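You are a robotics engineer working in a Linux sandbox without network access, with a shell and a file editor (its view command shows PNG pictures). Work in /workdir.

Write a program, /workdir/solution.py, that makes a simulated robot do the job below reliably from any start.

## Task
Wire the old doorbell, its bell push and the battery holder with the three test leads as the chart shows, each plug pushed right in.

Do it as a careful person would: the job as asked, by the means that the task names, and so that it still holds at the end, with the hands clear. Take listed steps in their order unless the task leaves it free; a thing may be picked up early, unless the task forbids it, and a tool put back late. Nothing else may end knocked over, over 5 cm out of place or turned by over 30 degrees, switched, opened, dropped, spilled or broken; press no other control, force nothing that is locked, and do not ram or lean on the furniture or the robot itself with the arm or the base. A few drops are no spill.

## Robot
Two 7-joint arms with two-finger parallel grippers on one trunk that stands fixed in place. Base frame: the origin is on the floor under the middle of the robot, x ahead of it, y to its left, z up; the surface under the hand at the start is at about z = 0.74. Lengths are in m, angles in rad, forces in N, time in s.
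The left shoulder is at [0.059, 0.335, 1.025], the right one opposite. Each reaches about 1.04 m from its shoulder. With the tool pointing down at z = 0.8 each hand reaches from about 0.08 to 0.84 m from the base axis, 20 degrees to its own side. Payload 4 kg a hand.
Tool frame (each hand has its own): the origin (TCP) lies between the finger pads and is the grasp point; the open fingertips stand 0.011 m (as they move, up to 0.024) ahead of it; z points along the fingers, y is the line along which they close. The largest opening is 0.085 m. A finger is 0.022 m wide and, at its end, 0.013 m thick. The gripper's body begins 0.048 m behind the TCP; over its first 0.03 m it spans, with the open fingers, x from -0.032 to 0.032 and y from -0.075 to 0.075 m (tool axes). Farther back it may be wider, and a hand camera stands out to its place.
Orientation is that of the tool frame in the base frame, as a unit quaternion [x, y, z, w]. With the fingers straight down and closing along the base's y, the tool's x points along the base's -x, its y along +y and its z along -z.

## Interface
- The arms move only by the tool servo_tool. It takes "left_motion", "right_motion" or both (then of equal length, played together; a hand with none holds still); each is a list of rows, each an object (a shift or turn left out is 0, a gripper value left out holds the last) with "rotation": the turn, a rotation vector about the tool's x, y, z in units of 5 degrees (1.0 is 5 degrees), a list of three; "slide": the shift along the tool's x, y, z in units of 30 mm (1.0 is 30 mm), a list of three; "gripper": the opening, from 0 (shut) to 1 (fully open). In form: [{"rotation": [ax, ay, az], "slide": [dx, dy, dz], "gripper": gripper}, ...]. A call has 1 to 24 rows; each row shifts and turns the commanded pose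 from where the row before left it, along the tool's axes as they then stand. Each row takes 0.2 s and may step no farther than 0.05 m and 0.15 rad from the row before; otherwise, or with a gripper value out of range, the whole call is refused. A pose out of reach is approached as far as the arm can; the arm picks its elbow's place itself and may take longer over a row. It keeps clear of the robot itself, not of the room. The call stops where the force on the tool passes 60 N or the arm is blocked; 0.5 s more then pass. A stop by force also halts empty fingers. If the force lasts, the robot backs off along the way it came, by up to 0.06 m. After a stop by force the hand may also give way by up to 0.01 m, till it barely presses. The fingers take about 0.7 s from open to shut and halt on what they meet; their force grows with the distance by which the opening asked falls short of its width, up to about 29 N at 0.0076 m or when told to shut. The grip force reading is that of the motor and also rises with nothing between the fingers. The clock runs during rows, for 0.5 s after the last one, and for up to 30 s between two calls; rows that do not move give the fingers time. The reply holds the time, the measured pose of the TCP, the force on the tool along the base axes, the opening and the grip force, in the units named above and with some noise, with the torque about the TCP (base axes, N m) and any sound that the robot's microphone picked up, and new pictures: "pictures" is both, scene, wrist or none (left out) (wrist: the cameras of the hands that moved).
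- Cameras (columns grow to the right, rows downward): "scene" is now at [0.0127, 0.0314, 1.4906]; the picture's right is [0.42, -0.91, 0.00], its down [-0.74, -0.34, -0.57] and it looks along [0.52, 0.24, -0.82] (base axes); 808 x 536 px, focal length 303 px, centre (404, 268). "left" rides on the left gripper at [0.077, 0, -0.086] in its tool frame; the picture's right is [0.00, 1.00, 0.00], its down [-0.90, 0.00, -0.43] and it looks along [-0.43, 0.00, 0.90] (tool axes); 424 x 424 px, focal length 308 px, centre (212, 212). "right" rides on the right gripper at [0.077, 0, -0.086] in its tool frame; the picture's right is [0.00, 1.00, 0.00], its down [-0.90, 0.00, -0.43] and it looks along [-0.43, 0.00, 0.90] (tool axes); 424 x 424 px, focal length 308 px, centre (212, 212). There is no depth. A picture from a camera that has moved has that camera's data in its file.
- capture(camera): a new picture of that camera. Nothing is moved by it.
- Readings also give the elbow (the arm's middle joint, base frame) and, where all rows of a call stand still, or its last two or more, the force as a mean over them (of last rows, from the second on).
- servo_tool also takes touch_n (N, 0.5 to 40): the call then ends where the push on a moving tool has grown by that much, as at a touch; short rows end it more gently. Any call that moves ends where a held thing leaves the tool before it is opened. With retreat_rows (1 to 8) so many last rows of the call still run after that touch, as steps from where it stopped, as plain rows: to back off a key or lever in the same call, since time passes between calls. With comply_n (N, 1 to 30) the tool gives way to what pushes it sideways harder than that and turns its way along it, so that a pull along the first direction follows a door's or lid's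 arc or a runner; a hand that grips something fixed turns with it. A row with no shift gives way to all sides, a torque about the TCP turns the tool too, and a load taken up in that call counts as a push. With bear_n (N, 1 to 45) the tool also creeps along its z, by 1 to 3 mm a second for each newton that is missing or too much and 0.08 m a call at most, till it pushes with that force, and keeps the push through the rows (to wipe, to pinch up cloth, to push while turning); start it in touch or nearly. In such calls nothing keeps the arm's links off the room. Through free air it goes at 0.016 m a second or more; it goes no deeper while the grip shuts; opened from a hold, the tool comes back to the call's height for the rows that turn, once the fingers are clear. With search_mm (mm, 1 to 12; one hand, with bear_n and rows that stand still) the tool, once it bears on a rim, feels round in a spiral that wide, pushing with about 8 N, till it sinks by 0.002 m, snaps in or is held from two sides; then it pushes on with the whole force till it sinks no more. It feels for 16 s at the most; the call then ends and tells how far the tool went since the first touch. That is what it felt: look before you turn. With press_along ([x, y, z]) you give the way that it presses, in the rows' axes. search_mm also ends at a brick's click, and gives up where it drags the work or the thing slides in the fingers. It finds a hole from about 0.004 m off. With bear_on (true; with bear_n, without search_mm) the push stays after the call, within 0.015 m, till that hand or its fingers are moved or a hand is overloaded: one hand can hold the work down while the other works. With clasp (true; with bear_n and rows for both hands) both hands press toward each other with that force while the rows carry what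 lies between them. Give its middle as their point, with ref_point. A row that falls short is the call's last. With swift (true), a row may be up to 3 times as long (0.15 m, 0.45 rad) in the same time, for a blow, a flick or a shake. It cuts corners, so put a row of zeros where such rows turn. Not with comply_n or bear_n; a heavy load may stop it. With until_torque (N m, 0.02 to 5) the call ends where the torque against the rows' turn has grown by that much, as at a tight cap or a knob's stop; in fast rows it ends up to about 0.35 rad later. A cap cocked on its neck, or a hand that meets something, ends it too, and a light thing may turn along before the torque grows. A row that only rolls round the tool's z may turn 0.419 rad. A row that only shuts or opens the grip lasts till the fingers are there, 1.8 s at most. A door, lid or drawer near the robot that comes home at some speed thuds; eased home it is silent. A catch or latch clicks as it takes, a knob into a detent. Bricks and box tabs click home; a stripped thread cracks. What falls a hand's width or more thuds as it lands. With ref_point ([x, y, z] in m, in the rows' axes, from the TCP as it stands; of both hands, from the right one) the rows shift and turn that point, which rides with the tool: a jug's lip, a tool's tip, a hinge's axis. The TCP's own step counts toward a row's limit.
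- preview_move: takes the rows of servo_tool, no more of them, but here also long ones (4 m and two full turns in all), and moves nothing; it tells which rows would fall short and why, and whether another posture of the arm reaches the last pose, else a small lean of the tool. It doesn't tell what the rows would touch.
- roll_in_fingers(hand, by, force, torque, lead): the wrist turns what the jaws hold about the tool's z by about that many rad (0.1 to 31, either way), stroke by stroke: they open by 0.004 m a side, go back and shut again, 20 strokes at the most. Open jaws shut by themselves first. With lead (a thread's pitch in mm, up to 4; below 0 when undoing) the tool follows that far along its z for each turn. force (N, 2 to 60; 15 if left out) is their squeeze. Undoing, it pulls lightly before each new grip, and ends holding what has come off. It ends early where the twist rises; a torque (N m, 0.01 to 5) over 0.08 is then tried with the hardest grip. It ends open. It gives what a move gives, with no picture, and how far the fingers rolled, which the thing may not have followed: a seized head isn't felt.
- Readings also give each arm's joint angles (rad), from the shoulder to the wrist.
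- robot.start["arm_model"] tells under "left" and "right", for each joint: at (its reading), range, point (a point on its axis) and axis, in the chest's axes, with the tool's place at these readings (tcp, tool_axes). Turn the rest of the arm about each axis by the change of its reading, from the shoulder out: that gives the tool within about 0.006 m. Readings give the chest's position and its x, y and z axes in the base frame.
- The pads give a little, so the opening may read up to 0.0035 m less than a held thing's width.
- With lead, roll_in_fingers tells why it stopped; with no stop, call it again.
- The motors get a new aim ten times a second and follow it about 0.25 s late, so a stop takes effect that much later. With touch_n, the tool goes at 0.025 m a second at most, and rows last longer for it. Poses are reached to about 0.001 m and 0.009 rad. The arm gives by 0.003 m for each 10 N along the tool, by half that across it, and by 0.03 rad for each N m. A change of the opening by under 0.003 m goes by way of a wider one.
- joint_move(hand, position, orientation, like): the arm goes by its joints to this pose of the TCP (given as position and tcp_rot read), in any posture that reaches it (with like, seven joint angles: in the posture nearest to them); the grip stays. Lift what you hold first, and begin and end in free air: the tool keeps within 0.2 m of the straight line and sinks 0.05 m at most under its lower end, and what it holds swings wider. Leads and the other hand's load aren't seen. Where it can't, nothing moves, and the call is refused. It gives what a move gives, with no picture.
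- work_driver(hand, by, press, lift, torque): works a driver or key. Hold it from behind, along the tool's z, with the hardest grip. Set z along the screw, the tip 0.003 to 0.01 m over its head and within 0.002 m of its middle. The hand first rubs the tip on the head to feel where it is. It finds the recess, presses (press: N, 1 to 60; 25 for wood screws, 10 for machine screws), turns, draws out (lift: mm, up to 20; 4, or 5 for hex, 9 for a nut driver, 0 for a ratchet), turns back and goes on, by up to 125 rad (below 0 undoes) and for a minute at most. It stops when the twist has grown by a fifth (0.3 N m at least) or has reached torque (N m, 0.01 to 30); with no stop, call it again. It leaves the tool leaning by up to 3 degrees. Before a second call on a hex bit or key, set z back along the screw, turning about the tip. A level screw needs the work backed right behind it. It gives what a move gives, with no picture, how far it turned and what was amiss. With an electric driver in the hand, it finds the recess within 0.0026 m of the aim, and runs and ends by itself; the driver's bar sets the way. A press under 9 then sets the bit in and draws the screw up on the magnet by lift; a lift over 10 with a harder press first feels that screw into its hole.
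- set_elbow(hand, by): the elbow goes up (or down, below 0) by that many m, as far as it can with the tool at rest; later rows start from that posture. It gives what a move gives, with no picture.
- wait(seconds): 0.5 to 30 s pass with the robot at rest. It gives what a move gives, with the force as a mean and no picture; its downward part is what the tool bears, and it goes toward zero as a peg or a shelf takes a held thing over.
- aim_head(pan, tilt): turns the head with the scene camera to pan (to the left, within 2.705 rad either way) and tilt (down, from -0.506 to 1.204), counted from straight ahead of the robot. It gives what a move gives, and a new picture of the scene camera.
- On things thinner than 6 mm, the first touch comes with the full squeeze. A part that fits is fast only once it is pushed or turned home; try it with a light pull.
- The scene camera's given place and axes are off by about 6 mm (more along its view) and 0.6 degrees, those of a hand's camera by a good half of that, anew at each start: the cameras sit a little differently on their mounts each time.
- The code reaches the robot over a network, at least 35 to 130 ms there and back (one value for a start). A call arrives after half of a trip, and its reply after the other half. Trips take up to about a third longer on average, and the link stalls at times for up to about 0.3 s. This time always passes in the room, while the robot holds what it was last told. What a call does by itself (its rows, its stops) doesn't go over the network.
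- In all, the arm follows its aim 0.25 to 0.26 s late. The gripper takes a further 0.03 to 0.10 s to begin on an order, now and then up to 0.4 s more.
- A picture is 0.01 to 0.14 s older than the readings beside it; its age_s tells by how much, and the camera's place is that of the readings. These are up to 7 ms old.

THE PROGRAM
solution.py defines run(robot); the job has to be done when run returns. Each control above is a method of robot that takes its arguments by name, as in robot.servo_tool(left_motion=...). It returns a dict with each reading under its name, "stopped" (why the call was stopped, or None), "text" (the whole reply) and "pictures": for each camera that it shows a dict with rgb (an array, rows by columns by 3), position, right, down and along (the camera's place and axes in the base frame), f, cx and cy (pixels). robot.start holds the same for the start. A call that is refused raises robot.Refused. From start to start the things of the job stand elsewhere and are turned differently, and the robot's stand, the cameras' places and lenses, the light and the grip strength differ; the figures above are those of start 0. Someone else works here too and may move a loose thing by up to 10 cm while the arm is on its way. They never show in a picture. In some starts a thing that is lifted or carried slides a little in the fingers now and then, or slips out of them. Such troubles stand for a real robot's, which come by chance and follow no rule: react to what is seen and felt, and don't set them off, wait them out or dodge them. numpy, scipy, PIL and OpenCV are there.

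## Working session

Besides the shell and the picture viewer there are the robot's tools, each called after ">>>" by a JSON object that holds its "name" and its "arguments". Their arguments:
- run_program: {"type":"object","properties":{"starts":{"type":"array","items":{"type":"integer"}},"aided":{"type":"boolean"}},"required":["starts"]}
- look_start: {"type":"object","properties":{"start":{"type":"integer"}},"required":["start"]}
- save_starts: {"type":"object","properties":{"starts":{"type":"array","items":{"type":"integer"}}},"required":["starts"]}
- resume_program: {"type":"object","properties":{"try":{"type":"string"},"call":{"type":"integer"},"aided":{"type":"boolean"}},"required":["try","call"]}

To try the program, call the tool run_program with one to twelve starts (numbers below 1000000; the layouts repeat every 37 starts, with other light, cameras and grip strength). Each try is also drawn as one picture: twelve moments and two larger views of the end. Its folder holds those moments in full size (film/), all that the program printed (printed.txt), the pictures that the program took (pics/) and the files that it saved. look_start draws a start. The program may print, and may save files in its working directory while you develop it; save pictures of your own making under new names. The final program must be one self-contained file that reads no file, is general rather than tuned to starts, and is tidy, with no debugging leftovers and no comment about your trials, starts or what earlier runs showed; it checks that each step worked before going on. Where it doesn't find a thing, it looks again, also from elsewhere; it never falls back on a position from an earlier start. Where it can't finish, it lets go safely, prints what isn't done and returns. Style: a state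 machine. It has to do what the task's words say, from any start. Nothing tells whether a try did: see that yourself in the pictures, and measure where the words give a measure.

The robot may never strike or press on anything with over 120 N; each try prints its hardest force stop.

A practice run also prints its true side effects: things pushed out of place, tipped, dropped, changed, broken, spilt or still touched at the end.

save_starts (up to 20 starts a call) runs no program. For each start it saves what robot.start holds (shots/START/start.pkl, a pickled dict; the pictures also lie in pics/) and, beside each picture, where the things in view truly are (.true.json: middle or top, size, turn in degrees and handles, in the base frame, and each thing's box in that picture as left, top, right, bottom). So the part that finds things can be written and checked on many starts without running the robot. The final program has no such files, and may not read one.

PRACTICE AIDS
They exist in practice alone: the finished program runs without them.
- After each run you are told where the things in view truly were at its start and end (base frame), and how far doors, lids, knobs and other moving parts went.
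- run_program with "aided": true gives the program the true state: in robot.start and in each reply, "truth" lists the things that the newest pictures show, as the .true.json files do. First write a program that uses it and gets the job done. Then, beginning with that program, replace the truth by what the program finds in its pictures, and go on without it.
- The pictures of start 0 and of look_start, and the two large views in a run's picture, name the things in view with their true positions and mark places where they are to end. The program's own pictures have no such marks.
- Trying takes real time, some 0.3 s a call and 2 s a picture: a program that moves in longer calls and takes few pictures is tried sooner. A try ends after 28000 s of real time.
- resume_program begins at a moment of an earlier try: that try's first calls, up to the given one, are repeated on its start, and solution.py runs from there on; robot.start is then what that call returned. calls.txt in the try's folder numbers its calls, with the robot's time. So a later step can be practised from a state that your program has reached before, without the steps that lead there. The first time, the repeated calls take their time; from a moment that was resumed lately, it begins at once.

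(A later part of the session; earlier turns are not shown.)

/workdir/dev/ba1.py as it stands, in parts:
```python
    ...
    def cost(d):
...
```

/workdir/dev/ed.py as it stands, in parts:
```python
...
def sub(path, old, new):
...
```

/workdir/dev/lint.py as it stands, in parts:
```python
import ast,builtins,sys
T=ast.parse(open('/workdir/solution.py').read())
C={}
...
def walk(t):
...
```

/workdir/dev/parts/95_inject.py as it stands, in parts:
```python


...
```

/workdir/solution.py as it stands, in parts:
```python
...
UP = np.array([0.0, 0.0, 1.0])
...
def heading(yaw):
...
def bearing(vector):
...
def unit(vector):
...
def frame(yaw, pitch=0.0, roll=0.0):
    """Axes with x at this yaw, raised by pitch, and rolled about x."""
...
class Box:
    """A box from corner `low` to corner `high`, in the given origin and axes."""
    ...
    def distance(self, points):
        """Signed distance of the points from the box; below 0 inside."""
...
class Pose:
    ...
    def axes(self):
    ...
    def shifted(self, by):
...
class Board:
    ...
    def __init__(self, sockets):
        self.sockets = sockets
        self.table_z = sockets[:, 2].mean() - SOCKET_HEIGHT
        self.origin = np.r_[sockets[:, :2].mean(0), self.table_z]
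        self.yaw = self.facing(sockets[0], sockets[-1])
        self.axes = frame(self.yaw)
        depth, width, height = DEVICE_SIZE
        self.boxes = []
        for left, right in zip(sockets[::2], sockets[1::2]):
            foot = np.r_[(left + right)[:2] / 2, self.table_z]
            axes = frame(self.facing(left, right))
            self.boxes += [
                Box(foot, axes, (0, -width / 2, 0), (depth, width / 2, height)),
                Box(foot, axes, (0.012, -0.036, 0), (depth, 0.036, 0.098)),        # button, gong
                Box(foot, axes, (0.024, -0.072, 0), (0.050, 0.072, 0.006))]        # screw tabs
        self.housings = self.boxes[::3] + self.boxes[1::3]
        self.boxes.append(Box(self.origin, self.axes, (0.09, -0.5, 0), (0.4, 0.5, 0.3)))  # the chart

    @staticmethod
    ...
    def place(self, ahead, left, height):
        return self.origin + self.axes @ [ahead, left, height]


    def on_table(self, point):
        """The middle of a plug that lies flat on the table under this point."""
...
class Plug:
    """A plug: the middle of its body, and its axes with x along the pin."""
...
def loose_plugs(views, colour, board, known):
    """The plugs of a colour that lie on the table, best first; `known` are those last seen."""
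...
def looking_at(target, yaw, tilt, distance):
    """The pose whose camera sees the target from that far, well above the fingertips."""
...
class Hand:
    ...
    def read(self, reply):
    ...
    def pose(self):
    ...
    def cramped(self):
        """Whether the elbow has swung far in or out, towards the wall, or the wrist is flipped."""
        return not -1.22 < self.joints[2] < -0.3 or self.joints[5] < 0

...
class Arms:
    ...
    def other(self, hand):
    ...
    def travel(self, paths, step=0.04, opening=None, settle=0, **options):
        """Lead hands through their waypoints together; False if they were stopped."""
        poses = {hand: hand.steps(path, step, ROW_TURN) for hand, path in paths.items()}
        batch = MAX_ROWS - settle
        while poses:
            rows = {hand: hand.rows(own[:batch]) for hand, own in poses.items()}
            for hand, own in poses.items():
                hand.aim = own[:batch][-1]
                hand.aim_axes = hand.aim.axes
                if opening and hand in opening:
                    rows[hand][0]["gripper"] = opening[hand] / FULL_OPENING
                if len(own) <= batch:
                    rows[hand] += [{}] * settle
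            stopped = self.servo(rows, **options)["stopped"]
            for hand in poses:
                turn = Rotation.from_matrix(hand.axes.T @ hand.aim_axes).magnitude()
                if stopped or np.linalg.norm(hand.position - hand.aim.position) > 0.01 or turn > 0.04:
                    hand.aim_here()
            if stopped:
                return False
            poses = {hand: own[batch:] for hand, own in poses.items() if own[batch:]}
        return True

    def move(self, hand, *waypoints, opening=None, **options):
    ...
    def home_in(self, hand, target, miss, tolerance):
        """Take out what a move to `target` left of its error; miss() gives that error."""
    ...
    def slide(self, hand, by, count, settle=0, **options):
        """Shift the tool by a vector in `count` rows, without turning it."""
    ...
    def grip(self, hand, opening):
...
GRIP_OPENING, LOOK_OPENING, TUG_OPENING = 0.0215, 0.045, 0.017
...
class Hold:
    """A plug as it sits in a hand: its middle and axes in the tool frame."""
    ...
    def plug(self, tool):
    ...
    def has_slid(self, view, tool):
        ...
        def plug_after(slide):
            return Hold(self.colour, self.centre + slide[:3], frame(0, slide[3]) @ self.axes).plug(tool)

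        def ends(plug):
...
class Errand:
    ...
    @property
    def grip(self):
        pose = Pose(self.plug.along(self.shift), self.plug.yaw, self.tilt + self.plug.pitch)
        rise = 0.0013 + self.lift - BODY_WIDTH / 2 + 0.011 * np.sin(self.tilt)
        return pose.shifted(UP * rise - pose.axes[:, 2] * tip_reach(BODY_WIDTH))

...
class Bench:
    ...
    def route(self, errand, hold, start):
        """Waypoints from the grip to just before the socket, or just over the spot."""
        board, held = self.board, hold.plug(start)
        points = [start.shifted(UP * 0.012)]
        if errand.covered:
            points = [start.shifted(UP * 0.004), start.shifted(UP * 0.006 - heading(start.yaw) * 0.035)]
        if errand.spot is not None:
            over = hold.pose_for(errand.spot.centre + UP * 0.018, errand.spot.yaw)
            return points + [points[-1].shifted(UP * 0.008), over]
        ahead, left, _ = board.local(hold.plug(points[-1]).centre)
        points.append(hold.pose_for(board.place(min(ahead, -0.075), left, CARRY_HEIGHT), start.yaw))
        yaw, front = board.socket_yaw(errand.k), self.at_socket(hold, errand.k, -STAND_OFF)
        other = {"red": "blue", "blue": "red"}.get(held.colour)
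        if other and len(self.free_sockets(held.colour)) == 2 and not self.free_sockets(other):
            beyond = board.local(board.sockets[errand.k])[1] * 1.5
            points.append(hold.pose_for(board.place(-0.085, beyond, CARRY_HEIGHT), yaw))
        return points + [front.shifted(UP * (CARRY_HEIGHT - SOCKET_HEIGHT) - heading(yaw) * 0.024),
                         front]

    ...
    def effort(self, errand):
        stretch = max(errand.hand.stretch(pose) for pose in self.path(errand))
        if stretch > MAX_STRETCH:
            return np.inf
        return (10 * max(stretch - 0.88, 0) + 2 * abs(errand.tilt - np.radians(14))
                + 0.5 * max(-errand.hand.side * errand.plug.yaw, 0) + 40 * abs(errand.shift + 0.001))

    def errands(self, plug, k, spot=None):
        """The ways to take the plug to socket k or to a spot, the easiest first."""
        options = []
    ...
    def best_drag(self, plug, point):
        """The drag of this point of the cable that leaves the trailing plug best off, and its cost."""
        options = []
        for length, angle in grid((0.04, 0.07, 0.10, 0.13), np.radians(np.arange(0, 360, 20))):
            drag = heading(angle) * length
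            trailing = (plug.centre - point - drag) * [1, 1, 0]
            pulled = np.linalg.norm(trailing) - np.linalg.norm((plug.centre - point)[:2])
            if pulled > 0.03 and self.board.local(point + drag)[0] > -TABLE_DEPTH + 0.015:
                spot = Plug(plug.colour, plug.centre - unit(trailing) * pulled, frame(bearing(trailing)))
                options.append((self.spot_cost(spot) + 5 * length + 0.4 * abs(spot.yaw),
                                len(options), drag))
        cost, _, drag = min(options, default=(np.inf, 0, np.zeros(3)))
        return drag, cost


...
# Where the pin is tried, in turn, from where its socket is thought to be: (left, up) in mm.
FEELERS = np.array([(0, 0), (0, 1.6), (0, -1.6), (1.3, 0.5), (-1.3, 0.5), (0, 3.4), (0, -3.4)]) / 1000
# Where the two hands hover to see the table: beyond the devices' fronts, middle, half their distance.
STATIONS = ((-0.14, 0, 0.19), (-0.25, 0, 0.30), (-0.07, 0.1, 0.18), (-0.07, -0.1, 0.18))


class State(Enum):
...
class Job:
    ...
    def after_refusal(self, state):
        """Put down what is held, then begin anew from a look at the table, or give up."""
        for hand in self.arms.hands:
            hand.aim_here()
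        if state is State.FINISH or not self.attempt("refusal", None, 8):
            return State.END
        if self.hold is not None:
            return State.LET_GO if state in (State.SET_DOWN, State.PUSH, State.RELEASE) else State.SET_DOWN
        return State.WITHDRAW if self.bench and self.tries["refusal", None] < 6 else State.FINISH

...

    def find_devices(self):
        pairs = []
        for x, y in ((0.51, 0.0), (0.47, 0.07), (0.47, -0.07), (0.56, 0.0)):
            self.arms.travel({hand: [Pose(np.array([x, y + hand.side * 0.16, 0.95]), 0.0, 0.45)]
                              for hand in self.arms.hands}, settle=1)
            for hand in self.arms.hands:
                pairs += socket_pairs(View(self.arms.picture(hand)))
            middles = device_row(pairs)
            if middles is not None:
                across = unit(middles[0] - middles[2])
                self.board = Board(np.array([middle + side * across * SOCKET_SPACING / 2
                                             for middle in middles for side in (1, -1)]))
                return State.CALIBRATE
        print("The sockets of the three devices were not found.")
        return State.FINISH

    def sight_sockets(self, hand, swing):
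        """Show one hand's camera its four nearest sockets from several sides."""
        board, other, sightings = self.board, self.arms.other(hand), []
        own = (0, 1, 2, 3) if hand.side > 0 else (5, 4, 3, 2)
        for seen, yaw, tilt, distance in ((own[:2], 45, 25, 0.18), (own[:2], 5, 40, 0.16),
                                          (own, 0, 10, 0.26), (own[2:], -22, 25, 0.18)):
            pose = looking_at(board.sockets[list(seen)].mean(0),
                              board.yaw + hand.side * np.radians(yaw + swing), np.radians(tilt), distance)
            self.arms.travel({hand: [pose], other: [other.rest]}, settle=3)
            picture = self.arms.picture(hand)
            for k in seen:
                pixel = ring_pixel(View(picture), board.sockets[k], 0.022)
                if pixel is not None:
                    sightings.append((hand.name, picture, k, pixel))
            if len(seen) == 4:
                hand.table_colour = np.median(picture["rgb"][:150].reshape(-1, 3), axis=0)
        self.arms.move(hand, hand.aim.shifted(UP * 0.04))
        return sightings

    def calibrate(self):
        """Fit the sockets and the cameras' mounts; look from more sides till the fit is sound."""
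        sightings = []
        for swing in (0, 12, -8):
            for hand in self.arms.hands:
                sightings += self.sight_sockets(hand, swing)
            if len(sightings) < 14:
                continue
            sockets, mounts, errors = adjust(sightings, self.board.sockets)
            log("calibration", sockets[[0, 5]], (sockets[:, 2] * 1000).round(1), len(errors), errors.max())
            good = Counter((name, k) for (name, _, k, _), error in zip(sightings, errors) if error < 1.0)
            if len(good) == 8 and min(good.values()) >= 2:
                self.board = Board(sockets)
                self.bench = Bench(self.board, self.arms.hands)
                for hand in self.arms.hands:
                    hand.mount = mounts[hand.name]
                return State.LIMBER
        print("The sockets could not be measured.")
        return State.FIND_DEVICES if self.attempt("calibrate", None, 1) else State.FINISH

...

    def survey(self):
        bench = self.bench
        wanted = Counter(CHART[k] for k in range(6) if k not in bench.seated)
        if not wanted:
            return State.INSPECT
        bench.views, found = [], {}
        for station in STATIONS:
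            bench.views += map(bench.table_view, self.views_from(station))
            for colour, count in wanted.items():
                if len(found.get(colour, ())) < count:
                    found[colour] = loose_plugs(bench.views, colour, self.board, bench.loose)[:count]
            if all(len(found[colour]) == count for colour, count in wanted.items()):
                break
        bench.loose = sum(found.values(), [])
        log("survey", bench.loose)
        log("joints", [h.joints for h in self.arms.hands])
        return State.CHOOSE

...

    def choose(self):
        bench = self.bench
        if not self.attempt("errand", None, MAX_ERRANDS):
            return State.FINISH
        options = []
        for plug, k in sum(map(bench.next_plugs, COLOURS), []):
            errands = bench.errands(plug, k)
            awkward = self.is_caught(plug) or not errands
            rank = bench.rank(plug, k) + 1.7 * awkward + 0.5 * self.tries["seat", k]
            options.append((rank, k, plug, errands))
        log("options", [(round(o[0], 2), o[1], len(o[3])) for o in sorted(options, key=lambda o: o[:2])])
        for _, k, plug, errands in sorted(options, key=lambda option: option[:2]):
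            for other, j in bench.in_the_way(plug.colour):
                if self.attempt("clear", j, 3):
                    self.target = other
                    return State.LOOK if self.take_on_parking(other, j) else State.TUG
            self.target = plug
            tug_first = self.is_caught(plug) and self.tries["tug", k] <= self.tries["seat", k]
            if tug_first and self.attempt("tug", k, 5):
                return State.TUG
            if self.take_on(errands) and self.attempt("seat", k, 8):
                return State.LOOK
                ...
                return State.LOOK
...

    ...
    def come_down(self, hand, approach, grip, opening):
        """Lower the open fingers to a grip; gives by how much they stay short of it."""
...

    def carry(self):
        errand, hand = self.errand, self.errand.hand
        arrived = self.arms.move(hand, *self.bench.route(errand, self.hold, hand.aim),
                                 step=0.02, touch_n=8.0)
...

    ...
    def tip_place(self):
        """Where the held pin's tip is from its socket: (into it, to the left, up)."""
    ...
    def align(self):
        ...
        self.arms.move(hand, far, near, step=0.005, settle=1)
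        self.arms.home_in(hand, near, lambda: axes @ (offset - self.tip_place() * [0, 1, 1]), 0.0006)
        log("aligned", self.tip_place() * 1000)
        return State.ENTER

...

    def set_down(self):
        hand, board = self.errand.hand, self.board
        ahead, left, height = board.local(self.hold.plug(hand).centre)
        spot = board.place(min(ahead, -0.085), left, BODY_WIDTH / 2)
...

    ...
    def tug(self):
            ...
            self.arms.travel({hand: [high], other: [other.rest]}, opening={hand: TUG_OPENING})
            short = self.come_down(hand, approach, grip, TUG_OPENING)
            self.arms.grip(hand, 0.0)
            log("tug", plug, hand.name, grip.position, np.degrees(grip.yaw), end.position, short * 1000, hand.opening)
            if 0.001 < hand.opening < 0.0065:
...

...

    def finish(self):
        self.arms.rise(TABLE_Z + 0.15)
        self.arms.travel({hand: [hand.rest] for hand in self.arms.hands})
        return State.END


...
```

View /workdir/view/a.png

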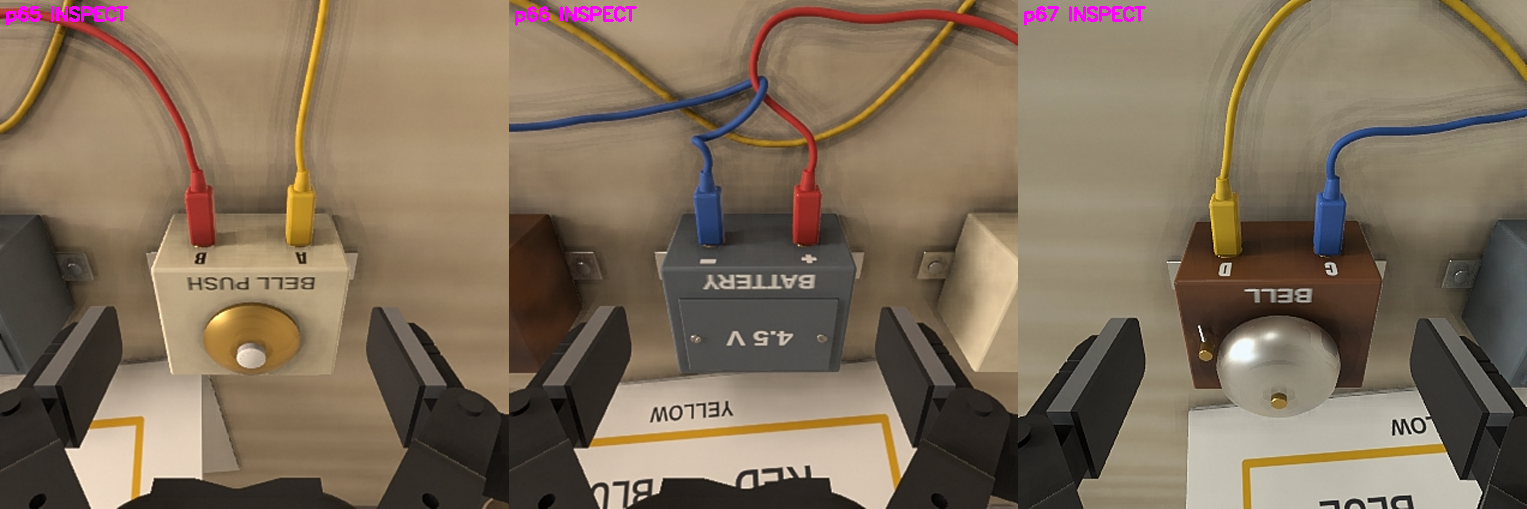

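```bash
cd /workdir && mv dev/parts/95_inject.py dev/keep/95_inject.py && cat dev/ed.py && cd dev && cat > tidy1.py <<'EOF'
from ed import *
sub(S, '''        self.boxes.append(Box(self.origin, self.axes, (0.09, -0.5, 0), (0.4, 0.5, 0.3)))  # the chart
''', '''        chart = Box(self.origin, self.axes, (0.09, -0.5, 0), (0.4, 0.5, 0.3))
        self.boxes.append(chart)
''')
sub(S, '''[ahead, left, height]


    def on_table''', '''[ahead, left, height]

    def on_table''')
sub(A, '''                if stopped or np.linalg.norm(hand.position - hand.aim.position) > 0.01 or turn > 0.04:
''', '''                shift = np.linalg.norm(hand.position - hand.aim.position)
                if stopped or shift > 0.01 or turn > 0.04:
''')
sub(A, '''"""Whether the elbow has swung far in or out, towards the wall, or the wrist is flipped."""''',
       '''"""Whether the elbow has swung far in or out, or the wrist is flipped."""''')
sub(P, '''            return Hold(self.colour, self.centre + slide[:3], frame(0, slide[3]) @ self.axes).plug(tool)
''', '''            slid = Hold(self.colour, self.centre + slide[:3], frame(0, slide[3]) @ self.axes)
            return slid.plug(tool)
''')
sub(P, '''            if 0.012 < np.linalg.norm(other.centre - plug.centre) and \\
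                    np.linalg.norm(other.centre - pose.position) < 0.12:
''', '''            if (np.linalg.norm(other.centre - plug.centre) > 0.012
                    and np.linalg.norm(other.centre - pose.position) < 0.12):
''')
sub(P, '''            points = [start.shifted(UP * 0.004), start.shifted(UP * 0.006 - heading(start.yaw) * 0.035)]
''', '''            points = [start.shifted(UP * 0.004),
                      start.shifted(UP * 0.006 - heading(start.yaw) * 0.035)]
''')
sub(P, '''        return (10 * max(stretch - 0.88, 0) + 2 * abs(errand.tilt - np.radians(14))
                + 0.5 * max(-errand.hand.side * errand.plug.yaw, 0) + 40 * abs(errand.shift + 0.001))
''', '''        return (10 * max(stretch - 0.88, 0)
                + 2 * abs(errand.tilt - np.radians(14))
                + 0.5 * max(-errand.hand.side * errand.plug.yaw, 0)
                + 40 * abs(errand.shift + 0.001))
''')
sub(P, '''"""The drag of this point of the cable that leaves the trailing plug best off, and its cost."""''',
       '''"""The drag of this point of the cable that leaves the plug best off, and its cost."""''')
sub(P, '''                spot = Plug(plug.colour, plug.centre - unit(trailing) * pulled, frame(bearing(trailing)))
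''', '''                spot = Plug(plug.colour, plug.centre - unit(trailing) * pulled,
                            frame(bearing(trailing)))
''')
sub(J, '''FEELERS = np.array([(0, 0), (0, 1.6), (0, -1.6), (1.3, 0.5), (-1.3, 0.5), (0, 3.4), (0, -3.4)]) / 1000
# Where the two hands hover to see the table: beyond the devices' fronts, middle, half their distance.
''', '''FEELERS = np.array([(0, 0), (0, 1.6), (0, -1.6), (1.3, 0.5), (-1.3, 0.5),
                    (0, 3.4), (0, -3.4)]) / 1000
# Where the two hands hover to see the table, in turn:
# (beyond the devices' fronts, left of the middle, half the distance between the hands).
''')
sub(J, '''            return State.LET_GO if state in (State.SET_DOWN, State.PUSH, State.RELEASE) else State.SET_DOWN
''', '''            supported = state in (State.SET_DOWN, State.PUSH, State.RELEASE)
            return State.LET_GO if supported else State.SET_DOWN
''')
sub(J, '''            pose = looking_at(board.sockets[list(seen)].mean(0),
                              board.yaw + hand.side * np.radians(yaw + swing), np.radians(tilt), distance)
''', '''            pose = looking_at(board.sockets[list(seen)].mean(0),
                              board.yaw + hand.side * np.radians(yaw + swing),
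                              np.radians(tilt), distance)
''')
sub(J, '''            good = Counter((name, k) for (name, _, k, _), error in zip(sightings, errors) if error < 1.0)
''', '''            good = Counter((name, k) for (name, _, k, _), error in zip(sightings, errors)
                           if error < 1.0)
''')
sub(J, '''                    found[colour] = loose_plugs(bench.views, colour, self.board, bench.loose)[:count]
''', '''                    plugs = loose_plugs(bench.views, colour, self.board, bench.loose)
                    found[colour] = plugs[:count]
''')
sub(J, '''        self.arms.move(hand, grip.shifted(-grip.axes[:, 2] * 0.016), step=0.005, touch_n=3.0) \\
            and self.arms.move(hand, grip, step=0.002, touch_n=3.0)
''', '''        if self.arms.move(hand, grip.shifted(-grip.axes[:, 2] * 0.016), step=0.005, touch_n=3.0):
            self.arms.move(hand, grip, step=0.002, touch_n=3.0)
''')
sub(J, '''            short = self.come_down(hand, approach, grip, TUG_OPENING)
''', '''            self.come_down(hand, approach, grip, TUG_OPENING)
''')
sub(J, '''end.position, short * 1000, hand.opening)''', '''end.position, hand.opening)''')
# docstrings for the states that lack one
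sub(J, '''    def find_devices(self):
''', '''    def find_devices(self):
        """Look over the table, from more places if need be, for three pairs of sockets."""
''')
sub(J, '''    def survey(self):
''', '''    def survey(self):
        """Find the loose plugs; where one is missing, look again from elsewhere."""
''')
sub(J, '''    def choose(self):
''', '''    def choose(self):
        """Pick the next plug, and whether to plug it in, move it aside or draw it out."""
''')
sub(J, '''    def grip(self):
''', '''    def grip(self):
        """Shut the fingers on the plug's body; their opening tells whether they have it."""
''')
sub(J, '''    def carry(self):
''', '''    def carry(self):
        """Take the plug to its socket or spot; a pull on the lead ends the move."""
''')
sub(J, '''    def set_down(self):
''', '''    def set_down(self):
        """Lower the held plug till it touches the table, clear of the devices."""
''')
sub(J, '''    def finish(self):
''', '''    def finish(self):
        """Take both hands clear of the work."""
''')
EOF
python3 tidy1.py && cat > final.py <<'EOF'
import re,glob
parts=[p for p in sorted(glob.glob('/workdir/dev/parts/*.py')) if not p.split('/')[-1].startswith('9')]
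src='\n'.join(open(p).read() for p in parts)
src='\n'.join(l.rstrip() for l in src.split('\n') if not re.match(r'\s*log\(',l))
src=re.sub(r'\n+(# -{20,})',r'\n\n\n\1',src)
src=re.sub(r'\n{4,}','\n\n\n',src).strip('\n')+'\n'
open('/workdir/solution.py','w').write(src)
EOF
python3 final.py && cd .. && python3 dev/lint.py; awk 'length>100{print FILENAME":"FNR": "length}' solution.py; grep -n "log(\|open(\|pickle\|INJECT\|truth\|start " solution.py; wc -l solution.py; python3 -m pyflakes solution.py 2>&1 | head; python3 -m pycodestyle --max-line-length=100 solution.py 2>&1 | head
```

```text
A='/workdir/dev/parts/40_arms.py'; P='/workdir/dev/parts/45_plan.py'; J='/workdir/dev/parts/50_job.py'; D='/workdir/dev/parts/90_debug.py'; G='/workdir/dev/parts/30_plugs.py'; S='/workdir/dev/parts/20_sockets.py'; H='/workdir/dev/parts/00_head.py'; V='/workdir/dev/parts/10_view.py'
def sub(path, old, new):
    s=open(path).read()
    assert s.count(old)==1, (path, s.count(old), old[:60])
    open(path,'w').write(s.replace(old,new))
def between(path, a, b, new):
    s=open(path).read()
    i=s.index(a); j=s.index(b,i)
    open(path,'w').write(s[:i]+new+s[j:])
unused: []
unused members: []
solution.py:1467: 101
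69:    start = corners[cv2.convexHull(corners.astype(np.float32), returnPoints=False).ravel()]
194:        reddish = np.log(smooth[..., 0] / smooth[..., 1])
195:        bluish = np.log(smooth[..., 2] / smooth[..., 1])
454:    these start at 0 and are expected within `spread`, as the colour's run is within `blur`."""
495:    start = max(trials, key=lambda trial: match_in(views, trial))
1612 solution.py
python3.13: No module named pyflakes
python3.13: No module named pycodestyle
```

```bash
cd /workdir && sed -n 1467p solution.py && cd dev && python3 - <<'EOF'
from ed import *
sub(J, '''        self.arms.home_in(hand, near, lambda: axes @ (offset - self.tip_place() * [0, 1, 1]), 0.0006)
''', '''        self.arms.home_in(hand, near, lambda: axes @ (offset - self.tip_place() * [0, 1, 1]),
                          0.0006)
''')
EOF
python3 final.py && cd .. && python3 dev/lint.py; awk 'length>100{print FILENAME":"FNR": "length}' solution.py
python3 - <<'EOF'
import ast
T=ast.parse(open('/workdir/solution.py').read())
for f in ast.walk(T):
    if isinstance(f,ast.FunctionDef):
        st={x.id for x in ast.walk(f) if isinstance(x,ast.Name) and isinstance(x.ctx,ast.Store)}|{a.arg for a in f.args.args}
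        ld={x.id for x in ast.walk(f) if isinstance(x,ast.Name) and isinstance(x.ctx,ast.Load)}
        u=st-ld-{'_','self','cls'}
        if u: print(f.name,u)
EOF
python3 -c "import solution; print('ok')"; rm -rf __pycache__; grep -n "#" solution.py | cut -c1-130; cp solution.py dev/keep/final1.py; md5sum solution.py
```

```text
        self.arms.home_in(hand, near, lambda: axes @ (offset - self.tip_place() * [0, 1, 1]), 0.0006)
unused: []
unused members: []
ok
19:# Sizes of the things, in m.
23:RING_RADII = (0.0025, 0.0045, 0.0075)    # hole, inner and outer edge of the brass
24:DEVICE_SIZE = (0.075, 0.100, 0.063)      # depth, width, height
29:TABLE_DEPTH = 0.29                       # from the devices' fronts to the near edge
33:# The chart: the colour of the lead at each of the terminals above.
39:# ---------------------------------------------------------------- geometry
136:# ---------------------------------------------------------------- pictures
218:# ---------------------------------------------------------------- sockets
347:                Box(foot, axes, (0.012, -0.036, 0), (depth, 0.036, 0.098)),        # button, gong
348:                Box(foot, axes, (0.024, -0.072, 0), (0.050, 0.072, 0.006))]        # screw tabs
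372:# ---------------------------------------------------------------- plugs
583:# ---------------------------------------------------------------- cables
643:# ---------------------------------------------------------------- arms
649:# Joint angles with the elbow up and out, and the wrist free to turn to its own side.
846:# ---------------------------------------------------------------- planning
852:LOOP_DEPTH = 0.14            # how far a short lead's loop hangs out from its sockets
907:    shift: float             # of the pads along the plug, from its middle
909:    lift: float = 0.0        # of the fingertips, to clear a cable on the table
910:    covered: bool = False    # by a cable, so that it is drawn out backwards
938:    # -- sockets and seated leads
975:    # -- the order of the work
1014:    # -- room for the hand
1048:    # -- errands
1173:# ---------------------------------------------------------------- the job
1176:ARM_STIFFNESS = 4000         # N per m, on the stiff side
1177:# Where the pin is tried, in turn, from where its socket is thought to be: (left, up) in mm.
1180:# Where the two hands hover to see the table, in turn:
1181:# (beyond the devices' fronts, left of the middle, half the distance between the hands).
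1215:        self.errand = None           # what a hand is about
1216:        self.target = None           # the plug to be drawn out by its cable
1217:        self.hold = None             # how the plug sits in that hand
1219:        self.tries = Counter()       # by (what, socket)
1220:        self.hindered = []           # plugs that could not be gripped as they lay
1259:    # -- finding the devices
1318:    # -- finding the plugs
1346:    # -- choosing what to do next
1392:    # -- picking a plug up
1450:    # -- plugging it in
1544:    # -- moving a plug to a better place
1585:    # -- the end
2d91c5549bcf0e4c4527f9b3bd7fc9f0  solution.py
```

>>> {"name": "run_program", "arguments": {"starts": [3719,7824,12348,16679,28756,37068,74000,111112,185002,333003,444004,740005], "aided": false}}

```text
start 3719: the program ran to its end; ended at 445 s after 250 calls; force stops 0; side effects: none; picture: runs/020_start3719/film.png
truly, at the start (base frame, m): red test lead middle [0.497, -0.141, 0.743]; red test plug middle [0.601, -0.107, 0.747], turned -105.0 degrees; red test plug middle [0.574, -0.221, 0.747], turned -104.0 degrees; blue test lead middle [0.584, -0.032, 0.743]; blue test plug middle [0.653, 0.058, 0.747], turned -71.0 degrees; blue test plug middle [0.693, -0.055, 0.747], turned -71.0 degrees; yellow test lead middle [0.498, -0.231, 0.742]; yellow test plug middle [0.578, 0.036, 0.747], turned -74.0 degrees; yellow test plug middle [0.684, -0.438, 0.747], turned -77.0 degrees
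truly, at the end (base frame, m): red test lead middle [0.625, 0.022, 0.76]; red test plug middle [0.712, 0.083, 0.776], turned -90.0 degrees; red test plug middle [0.712, -0.053, 0.776], turned -90.0 degrees; blue test lead middle [0.619, -0.177, 0.763]; blue test plug middle [0.712, -0.107, 0.776], turned -90.0 degrees; blue test plug middle [0.712, -0.243, 0.776], turned -90.0 degrees; yellow test lead middle [0.558, -0.081, 0.751]; yellow test plug middle [0.713, 0.137, 0.776], turned -90.0 degrees; yellow test plug middle [0.712, -0.297, 0.776], turned -90.0 degrees
All six plugs are in.

start 7824: the program ran to its end; ended at 363 s after 211 calls; force stops 0; side effects: none; picture: runs/020_start7824/film.png
truly, at the start (base frame, m): red test lead middle [0.489, -0.053, 0.745]; red test plug middle [0.599, -0.062, 0.747], turned -127.0 degrees; red test plug middle [0.527, -0.158, 0.747], turned -127.0 degrees; blue test lead middle [0.492, 0.025, 0.743]; blue test plug middle [0.532, 0.128, 0.747], turned -54.0 degrees; blue test plug middle [0.602, 0.03, 0.747], turned -54.0 degrees; yellow test lead middle [0.448, 0.037, 0.742]; yellow test plug middle [0.597, 0.27, 0.747], turned -94.0 degrees; yellow test plug middle [0.566, -0.214, 0.747], turned -94.0 degrees
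truly, at the end (base frame, m): red test lead middle [0.571, 0.065, 0.764]; red test plug middle [0.663, 0.133, 0.776], turned -90.0 degrees; red test plug middle [0.662, -0.003, 0.776], turned -90.0 degrees; blue test lead middle [0.575, -0.137, 0.762]; blue test plug middle [0.662, -0.057, 0.776], turned -90.0 degrees; blue test plug middle [0.662, -0.193, 0.776], turned -90.0 degrees; yellow test lead middle [0.505, -0.019, 0.75]; yellow test plug middle [0.663, 0.187, 0.776], turned -90.0 degrees; yellow test plug middle [0.662, -0.247, 0.776], turned -90.0 degrees
All six plugs are in.

start 12348: the program ran to its end; ended at 353 s after 207 calls; force stops 0; side effects: none; picture: runs/020_start12348/film.png
truly, at the start (base frame, m): red test lead middle [0.429, 0.008, 0.744]; red test plug middle [0.538, -0.005, 0.747], turned -131.0 degrees; red test plug middle [0.463, -0.099, 0.747], turned -130.0 degrees; blue test lead middle [0.465, 0.058, 0.743]; blue test plug middle [0.508, 0.159, 0.747], turned -56.0 degrees; blue test plug middle [0.575, 0.059, 0.747], turned -56.0 degrees; yellow test lead middle [0.381, -0.14, 0.743]; yellow test plug middle [0.501, 0.111, 0.747], turned -87.0 degrees; yellow test plug middle [0.528, -0.375, 0.747], turned -87.0 degrees; wiring chart middle [0.817, -0.052, 0.873], turned -101.0 degrees
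truly, at the end (base frame, m): red test lead middle [0.471, 0.065, 0.765]; red test plug middle [0.562, 0.133, 0.776], turned -90.0 degrees; red test plug middle [0.562, -0.003, 0.776], turned -90.0 degrees; blue test lead middle [0.472, -0.125, 0.763]; blue test plug middle [0.562, -0.057, 0.776], turned -89.0 degrees; blue test plug middle [0.562, -0.193, 0.776], turned -90.0 degrees; yellow test lead middle [0.408, -0.032, 0.75]; yellow test plug middle [0.562, 0.187, 0.776], turned -90.0 degrees; yellow test plug middle [0.562, -0.247, 0.776], turned -90.0 degrees
All six plugs are in.

start 16679: the program ran to its end; ended at 397 s after 249 calls; force stops 0; side effects: none; picture: runs/020_start16679/film.png
truly, at the start (base frame, m): red test lead middle [0.45, -0.013, 0.743]; red test plug middle [0.56, 0.007, 0.747], turned -112.0 degrees; red test plug middle [0.514, -0.104, 0.747], turned -112.0 degrees; blue test lead middle [0.428, 0.106, 0.744]; blue test plug middle [0.534, 0.166, 0.747], turned -89.0 degrees; blue test plug middle [0.503, 0.018, 0.752], turned -106.0 degrees; yellow test lead middle [0.423, 0.053, 0.742]; yellow test plug middle [0.574, 0.286, 0.747], turned -93.0 degrees; yellow test plug middle [0.549, -0.198, 0.747], turned -93.0 degrees; wiring chart middle [0.841, 0.109, 0.873], turned -87.0 degrees
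truly, at the end (base frame, m): red test lead middle [0.521, 0.115, 0.765]; red test plug middle [0.612, 0.183, 0.776], turned -90.0 degrees; red test plug middle [0.613, 0.047, 0.776], turned -90.0 degrees; blue test lead middle [0.522, -0.076, 0.764]; blue test plug middle [0.612, -0.007, 0.776], turned -89.0 degrees; blue test plug middle [0.612, -0.143, 0.776], turned -90.0 degrees; yellow test lead middle [0.457, 0.027, 0.751]; yellow test plug middle [0.612, 0.237, 0.776], turned -90.0 degrees; yellow test plug middle [0.612, -0.197, 0.776], turned -90.0 degrees
All six plugs are in.

start 28756: the program ran to its end; ended at 385 s after 226 calls; force stops 0; side effects: none; picture: runs/020_start28756/film.png
truly, at the start (base frame, m): red test lead middle [0.44, 0.15, 0.743]; red test plug middle [0.542, 0.194, 0.747], turned -99.0 degrees; red test plug middle [0.523, 0.075, 0.747], turned -99.0 degrees; blue test lead middle [0.395, 0.218, 0.744]; blue test plug middle [0.502, 0.245, 0.747], turned -109.0 degrees; blue test plug middle [0.463, 0.131, 0.747], turned -109.0 degrees; yellow test lead middle [0.35, 0.065, 0.742]; yellow test plug middle [0.45, 0.323, 0.747], turned -82.0 degrees; yellow test plug middle [0.515, -0.158, 0.747], turned -82.0 degrees; wiring chart middle [0.818, 0.248, 0.873], turned -79.0 degrees
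truly, at the end (base frame, m): red test lead middle [0.471, 0.215, 0.764]; red test plug middle [0.563, 0.283, 0.776], turned -90.0 degrees; red test plug middle [0.562, 0.147, 0.776], turned -90.0 degrees; blue test lead middle [0.472, 0.025, 0.764]; blue test plug middle [0.562, 0.093, 0.776], turned -90.0 degrees; blue test plug middle [0.562, -0.043, 0.776], turned -90.0 degrees; yellow test lead middle [0.408, 0.117, 0.751]; yellow test plug middle [0.563, 0.337, 0.776], turned -90.0 degrees; yellow test plug middle [0.562, -0.097, 0.776], turned -90.0 degrees; brown reel insulator middle [0.47, -0.67, 0.754], turned -90.0 degrees; wiring chart middle [0.818, 0.248, 0.873], turned -79.0 degrees
All six plugs are in.

start 37068: the program ran to its end; ended at 458 s after 274 calls; force stops 0; side effects: none; picture: runs/020_start37068/film.png
truly, at the start (base frame, m): red test lead middle [0.504, 0.164, 0.743]; red test plug middle [0.614, 0.175, 0.747], turned -117.0 degrees; red test plug middle [0.56, 0.068, 0.747], turned -117.0 degrees; blue test lead middle [0.44, 0.226, 0.744]; blue test plug middle [0.548, 0.256, 0.747], turned -106.0 degrees; blue test plug middle [0.512, 0.148, 0.747], turned -102.0 degrees; yellow test lead middle [0.469, 0.098, 0.743]; yellow test plug middle [0.596, 0.34, 0.747], turned -89.0 degrees; yellow test plug middle [0.61, -0.144, 0.747], turned -88.0 degrees
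truly, at the end (base frame, m): red test lead middle [0.572, 0.215, 0.763]; red test plug middle [0.663, 0.283, 0.776], turned -90.0 degrees; red test plug middle [0.663, 0.147, 0.776], turned -90.0 degrees; blue test lead middle [0.571, 0.029, 0.764]; blue test plug middle [0.662, 0.093, 0.776], turned -90.0 degrees; blue test plug middle [0.662, -0.043, 0.776], turned -90.0 degrees; yellow test lead middle [0.509, 0.095, 0.75]; yellow test plug middle [0.662, 0.337, 0.776], turned -89.0 degrees; yellow test plug middle [0.662, -0.097, 0.776], turned -90.0 degrees
All six plugs are in.

start 74000: the program ran to its end; ended at 361 s after 205 calls; force stops 0; side effects: none; picture: runs/020_start74000/film.png
truly, at the start (base frame, m): red test lead middle [0.456, -0.017, 0.744]; red test plug middle [0.504, 0.082, 0.747], turned -56.0 degrees; red test plug middle [0.566, -0.013, 0.747], turned -58.0 degrees; blue test lead middle [0.482, 0.113, 0.749]; blue test plug middle [0.522, 0.215, 0.747], turned -54.0 degrees; blue test plug middle [0.593, 0.117, 0.747], turned -54.0 degrees; yellow test lead middle [0.462, 0.172, 0.743]; yellow test plug middle [0.631, 0.395, 0.747], turned -97.0 degrees; yellow test plug middle [0.555, -0.102, 0.747], turned -103.0 degrees; wiring chart middle [0.872, 0.113, 0.873], turned -99.0 degrees
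truly, at the end (base frame, m): red test lead middle [0.522, 0.165, 0.761]; red test plug middle [0.613, 0.233, 0.776], turned -90.0 degrees; red test plug middle [0.613, 0.097, 0.776], turned -90.0 degrees; blue test lead middle [0.521, -0.024, 0.772]; blue test plug middle [0.612, 0.043, 0.776], turned -90.0 degrees; blue test plug middle [0.612, -0.093, 0.776], turned -90.0 degrees; yellow test lead middle [0.49, 0.052, 0.753]; yellow test plug middle [0.612, 0.287, 0.776], turned -90.0 degrees; yellow test plug middle [0.612, -0.147, 0.776], turned -90.0 degrees
All six plugs are in.

start 111112: the program ran to its end; ended at 360 s after 211 calls; force stops 0; side effects: none; picture: runs/020_start111112/film.png
truly, at the start (base frame, m): red test lead middle [0.481, 0.007, 0.743]; red test plug middle [0.583, 0.049, 0.747], turned -101.0 degrees; red test plug middle [0.562, -0.069, 0.747], turned -100.0 degrees; blue test lead middle [0.594, 0.041, 0.743]; blue test plug middle [0.67, 0.12, 0.747], turned -77.0 degrees; blue test plug middle [0.697, 0.003, 0.747], turned -77.0 degrees; yellow test lead middle [0.467, 0.081, 0.742]; yellow test plug middle [0.619, 0.314, 0.747], turned -94.0 degrees; yellow test plug middle [0.586, -0.17, 0.747], turned -94.0 degrees
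truly, at the end (base frame, m): red test lead middle [0.621, 0.165, 0.764]; red test plug middle [0.712, 0.233, 0.776], turned -90.0 degrees; red test plug middle [0.712, 0.097, 0.776], turned -90.0 degrees; blue test lead middle [0.622, -0.025, 0.765]; blue test plug middle [0.712, 0.043, 0.776], turned -90.0 degrees; blue test plug middle [0.712, -0.093, 0.776], turned -90.0 degrees; yellow test lead middle [0.56, 0.079, 0.751]; yellow test plug middle [0.712, 0.287, 0.776], turned -90.0 degrees; yellow test plug middle [0.713, -0.147, 0.776], turned -90.0 degrees
All six plugs are in.

start 185002: the program ran to its end; ended at 297 s after 183 calls; force stops 0; side effects: none; picture: runs/020_start185002/film.png
truly, at the start (base frame, m): red test lead middle [0.44, 0.121, 0.743]; red test plug middle [0.543, 0.162, 0.747], turned -101.0 degrees; red test plug middle [0.52, 0.045, 0.747], turned -101.0 degrees; blue test lead middle [0.315, 0.151, 0.744]; blue test plug middle [0.417, 0.193, 0.747], turned -101.0 degrees; blue test plug middle [0.394, 0.074, 0.747], turned -101.0 degrees; yellow test lead middle [0.387, 0.048, 0.742]; yellow test plug middle [0.496, 0.302, 0.747], turned -84.0 degrees; yellow test plug middle [0.545, -0.18, 0.747], turned -84.0 degrees; wiring chart middle [0.829, 0.168, 0.873], turned -83.0 degrees
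truly, at the end (base frame, m): red test lead middle [0.471, 0.165, 0.765]; red test plug middle [0.562, 0.233, 0.776], turned -90.0 degrees; red test plug middle [0.562, 0.097, 0.776], turned -90.0 degrees; blue test lead middle [0.472, -0.025, 0.765]; blue test plug middle [0.562, 0.043, 0.776], turned -90.0 degrees; blue test plug middle [0.562, -0.093, 0.776], turned -90.0 degrees; yellow test lead middle [0.411, 0.059, 0.751]; yellow test plug middle [0.562, 0.287, 0.776], turned -90.0 degrees; yellow test plug middle [0.562, -0.147, 0.776], turned -90.0 degrees
All six plugs are in.

start 333003: the program ran to its end; ended at 342 s after 198 calls; force stops 0; side effects: none; picture: runs/020_start333003/film.png
truly, at the start (base frame, m): red test lead middle [0.553, -0.039, 0.743]; red test plug middle [0.627, 0.032, 0.747], turned -84.0 degrees; red test plug middle [0.663, -0.08, 0.747], turned -82.0 degrees; blue test lead middle [0.588, 0.168, 0.743]; blue test plug middle [0.682, 0.226, 0.747], turned -91.0 degrees; blue test plug middle [0.679, 0.106, 0.747], turned -91.0 degrees; yellow test lead middle [0.529, 0.111, 0.742]; yellow test plug middle [0.688, 0.343, 0.747], turned -93.0 degrees; yellow test plug middle [0.658, -0.139, 0.747], turned -97.0 degrees
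truly, at the end (base frame, m): red test lead middle [0.621, 0.115, 0.765]; red test plug middle [0.712, 0.183, 0.776], turned -90.0 degrees; red test plug middle [0.713, 0.047, 0.776], turned -90.0 degrees; blue test lead middle [0.622, -0.075, 0.764]; blue test plug middle [0.712, -0.007, 0.776], turned -90.0 degrees; blue test plug middle [0.712, -0.143, 0.776], turned -90.0 degrees; yellow test lead middle [0.558, 0.027, 0.751]; yellow test plug middle [0.713, 0.237, 0.776], turned -90.0 degrees; yellow test plug middle [0.712, -0.197, 0.776], turned -90.0 degrees
All six plugs are in.

start 444004: the program ran to its end; ended at 346 s after 193 calls; force stops 0; side effects: none; picture: runs/020_start444004/film.png
truly, at the start (base frame, m): red test lead middle [0.441, -0.116, 0.743]; red test plug middle [0.551, -0.097, 0.747], turned -113.0 degrees; red test plug middle [0.504, -0.208, 0.747], turned -113.0 degrees; blue test lead middle [0.443, 0.077, 0.743]; blue test plug middle [0.544, 0.119, 0.747], turned -100.0 degrees; blue test plug middle [0.523, 0.001, 0.747], turned -100.0 degrees; yellow test lead middle [0.417, -0.08, 0.742]; yellow test plug middle [0.562, 0.155, 0.747], turned -93.0 degrees; yellow test plug middle [0.539, -0.329, 0.747], turned -93.0 degrees
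truly, at the end (base frame, m): red test lead middle [0.521, 0.065, 0.765]; red test plug middle [0.612, 0.133, 0.776], turned -90.0 degrees; red test plug middle [0.612, -0.003, 0.776], turned -90.0 degrees; blue test lead middle [0.522, -0.125, 0.764]; blue test plug middle [0.612, -0.057, 0.776], turned -90.0 degrees; blue test plug middle [0.612, -0.193, 0.776], turned -90.0 degrees; yellow test lead middle [0.459, -0.036, 0.751]; yellow test plug middle [0.612, 0.187, 0.776], turned -90.0 degrees; yellow test plug middle [0.612, -0.247, 0.776], turned -90.0 degrees
All six plugs are in.

start 740005: the program ran to its end; ended at 408 s after 230 calls; force stops 0; side effects: none; picture: runs/020_start740005/film.png
truly, at the start (base frame, m): red test lead middle [0.497, 0.018, 0.743]; red test plug middle [0.607, 0.03, 0.747], turned -117.0 degrees; red test plug middle [0.553, -0.077, 0.747], turned -117.0 degrees; blue test lead middle [0.507, 0.173, 0.743]; blue test plug middle [0.613, 0.204, 0.747], turned -106.0 degrees; blue test plug middle [0.579, 0.089, 0.747], turned -106.0 degrees; yellow test lead middle [0.65, 0.151, 0.742]; yellow test plug middle [0.772, 0.379, 0.747], turned -98.0 degrees; yellow test plug middle [0.701, -0.101, 0.747], turned -98.0 degrees
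truly, at the end (base frame, m): red test lead middle [0.621, 0.115, 0.764]; red test plug middle [0.712, 0.183, 0.776], turned -90.0 degrees; red test plug middle [0.712, 0.047, 0.776], turned -90.0 degrees; blue test lead middle [0.622, -0.081, 0.764]; blue test plug middle [0.712, -0.007, 0.776], turned -90.0 degrees; blue test plug middle [0.712, -0.143, 0.776], turned -90.0 degrees; yellow test lead middle [0.634, 0.035, 0.751]; yellow test plug middle [0.712, 0.237, 0.776], turned -90.0 degrees; yellow test plug middle [0.712, -0.197, 0.776], turned -90.0 degrees
All six plugs are in.
```

View /workdir/runs/020_start3719/film.png

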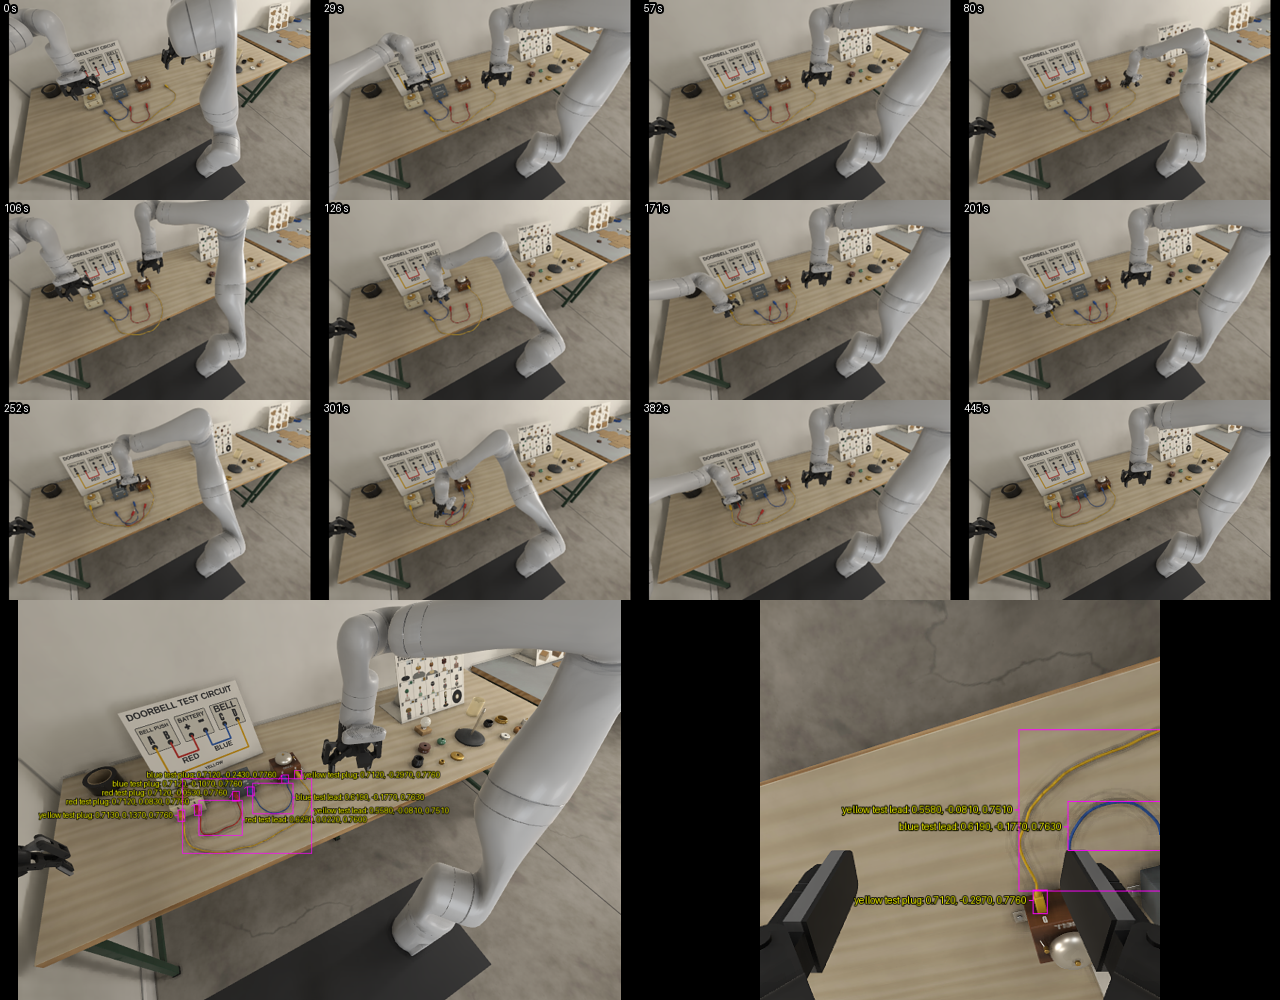

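```bash
cd /workdir && ls runs/020_start3719 runs/020_start3719/pics | head -30; ls runs/020_start3719/pics | tail -8; head -c 1200 runs/020_start3719/calls.txt; echo; grep -il "blocked\|thud\|left the tool" runs/020_*/calls.txt runs/020_*/printed.txt
```

```text
runs/020_start3719:
calls.txt
film
film.png
pics
printed.txt
solution.py

runs/020_start3719/pics:
000_left.json
000_left.png
000_right.json
000_right.png
000_scene.json
000_scene.png
004_left.json
004_left.png
005_right.json
005_right.png
008_left.json
008_left.png
010_left.json
010_left.png
013_left.json
013_left.png
015_left.json
015_left.png
019_right.json
019_right.png
021_right.json
276_right.json
276_right.png
279_left.json
279_left.png
282_left.json
282_left.png
285_right.json
285_right.png
1 15.8 s joint_move
2 17.8 s servo_tool
3 17.9 s capture
4 19.4 s capture
5 23.4 s servo_tool
6 23.5 s capture
7 26.0 s servo_tool
8 26.0 s capture
9 28.7 s servo_tool
10 28.7 s capture
11 31.0 s servo_tool
12 31.0 s capture
13 32.1 s servo_tool
14 35.9 s servo_tool
15 35.9 s capture
16 38.9 s servo_tool
17 39.0 s capture
18 42.5 s servo_tool
19 42.5 s capture
20 44.7 s servo_tool
21 44.8 s capture
22 45.9 s servo_tool
23 48.0 s servo_tool
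24 57.3 s joint_move
25 59.6 s servo_tool
26 59.7 s capture
27 59.8 s capture
28 65.8 s preview_move
29 68.2 s servo_tool
30 68.2 s capture
31 70.0 s servo_tool
32 70.0 s capture
33 73.3 s servo_tool
34 74.3 s servo_tool
35 76.0 s servo_tool
36 78.3 s servo_tool
37 79.5 s servo_tool
38 89.8 s servo_tool
39 89.9 s capture
40 91.6 s servo_tool
41 95.0 s servo_tool
42 98.1 s servo_tool
43 99.3 s servo_tool
44 100.4 s servo_tool
45 102.4 s servo_tool
46 102.4 s capture
47 103.5 s servo_tool
48 105.9 s servo_tool
49 106.0 s capture
50 106.0 s capture
51 109.7 s preview_move
52 111.7 s servo_tool
53 111.7 s capture
54 113.4 s servo_tool
55 113.5 s capture
56 115.4 s servo_tool
57 117.4 s servo_tool
58 117.4 s capture
59 117.5 s capture
60 119.5 s previ
```

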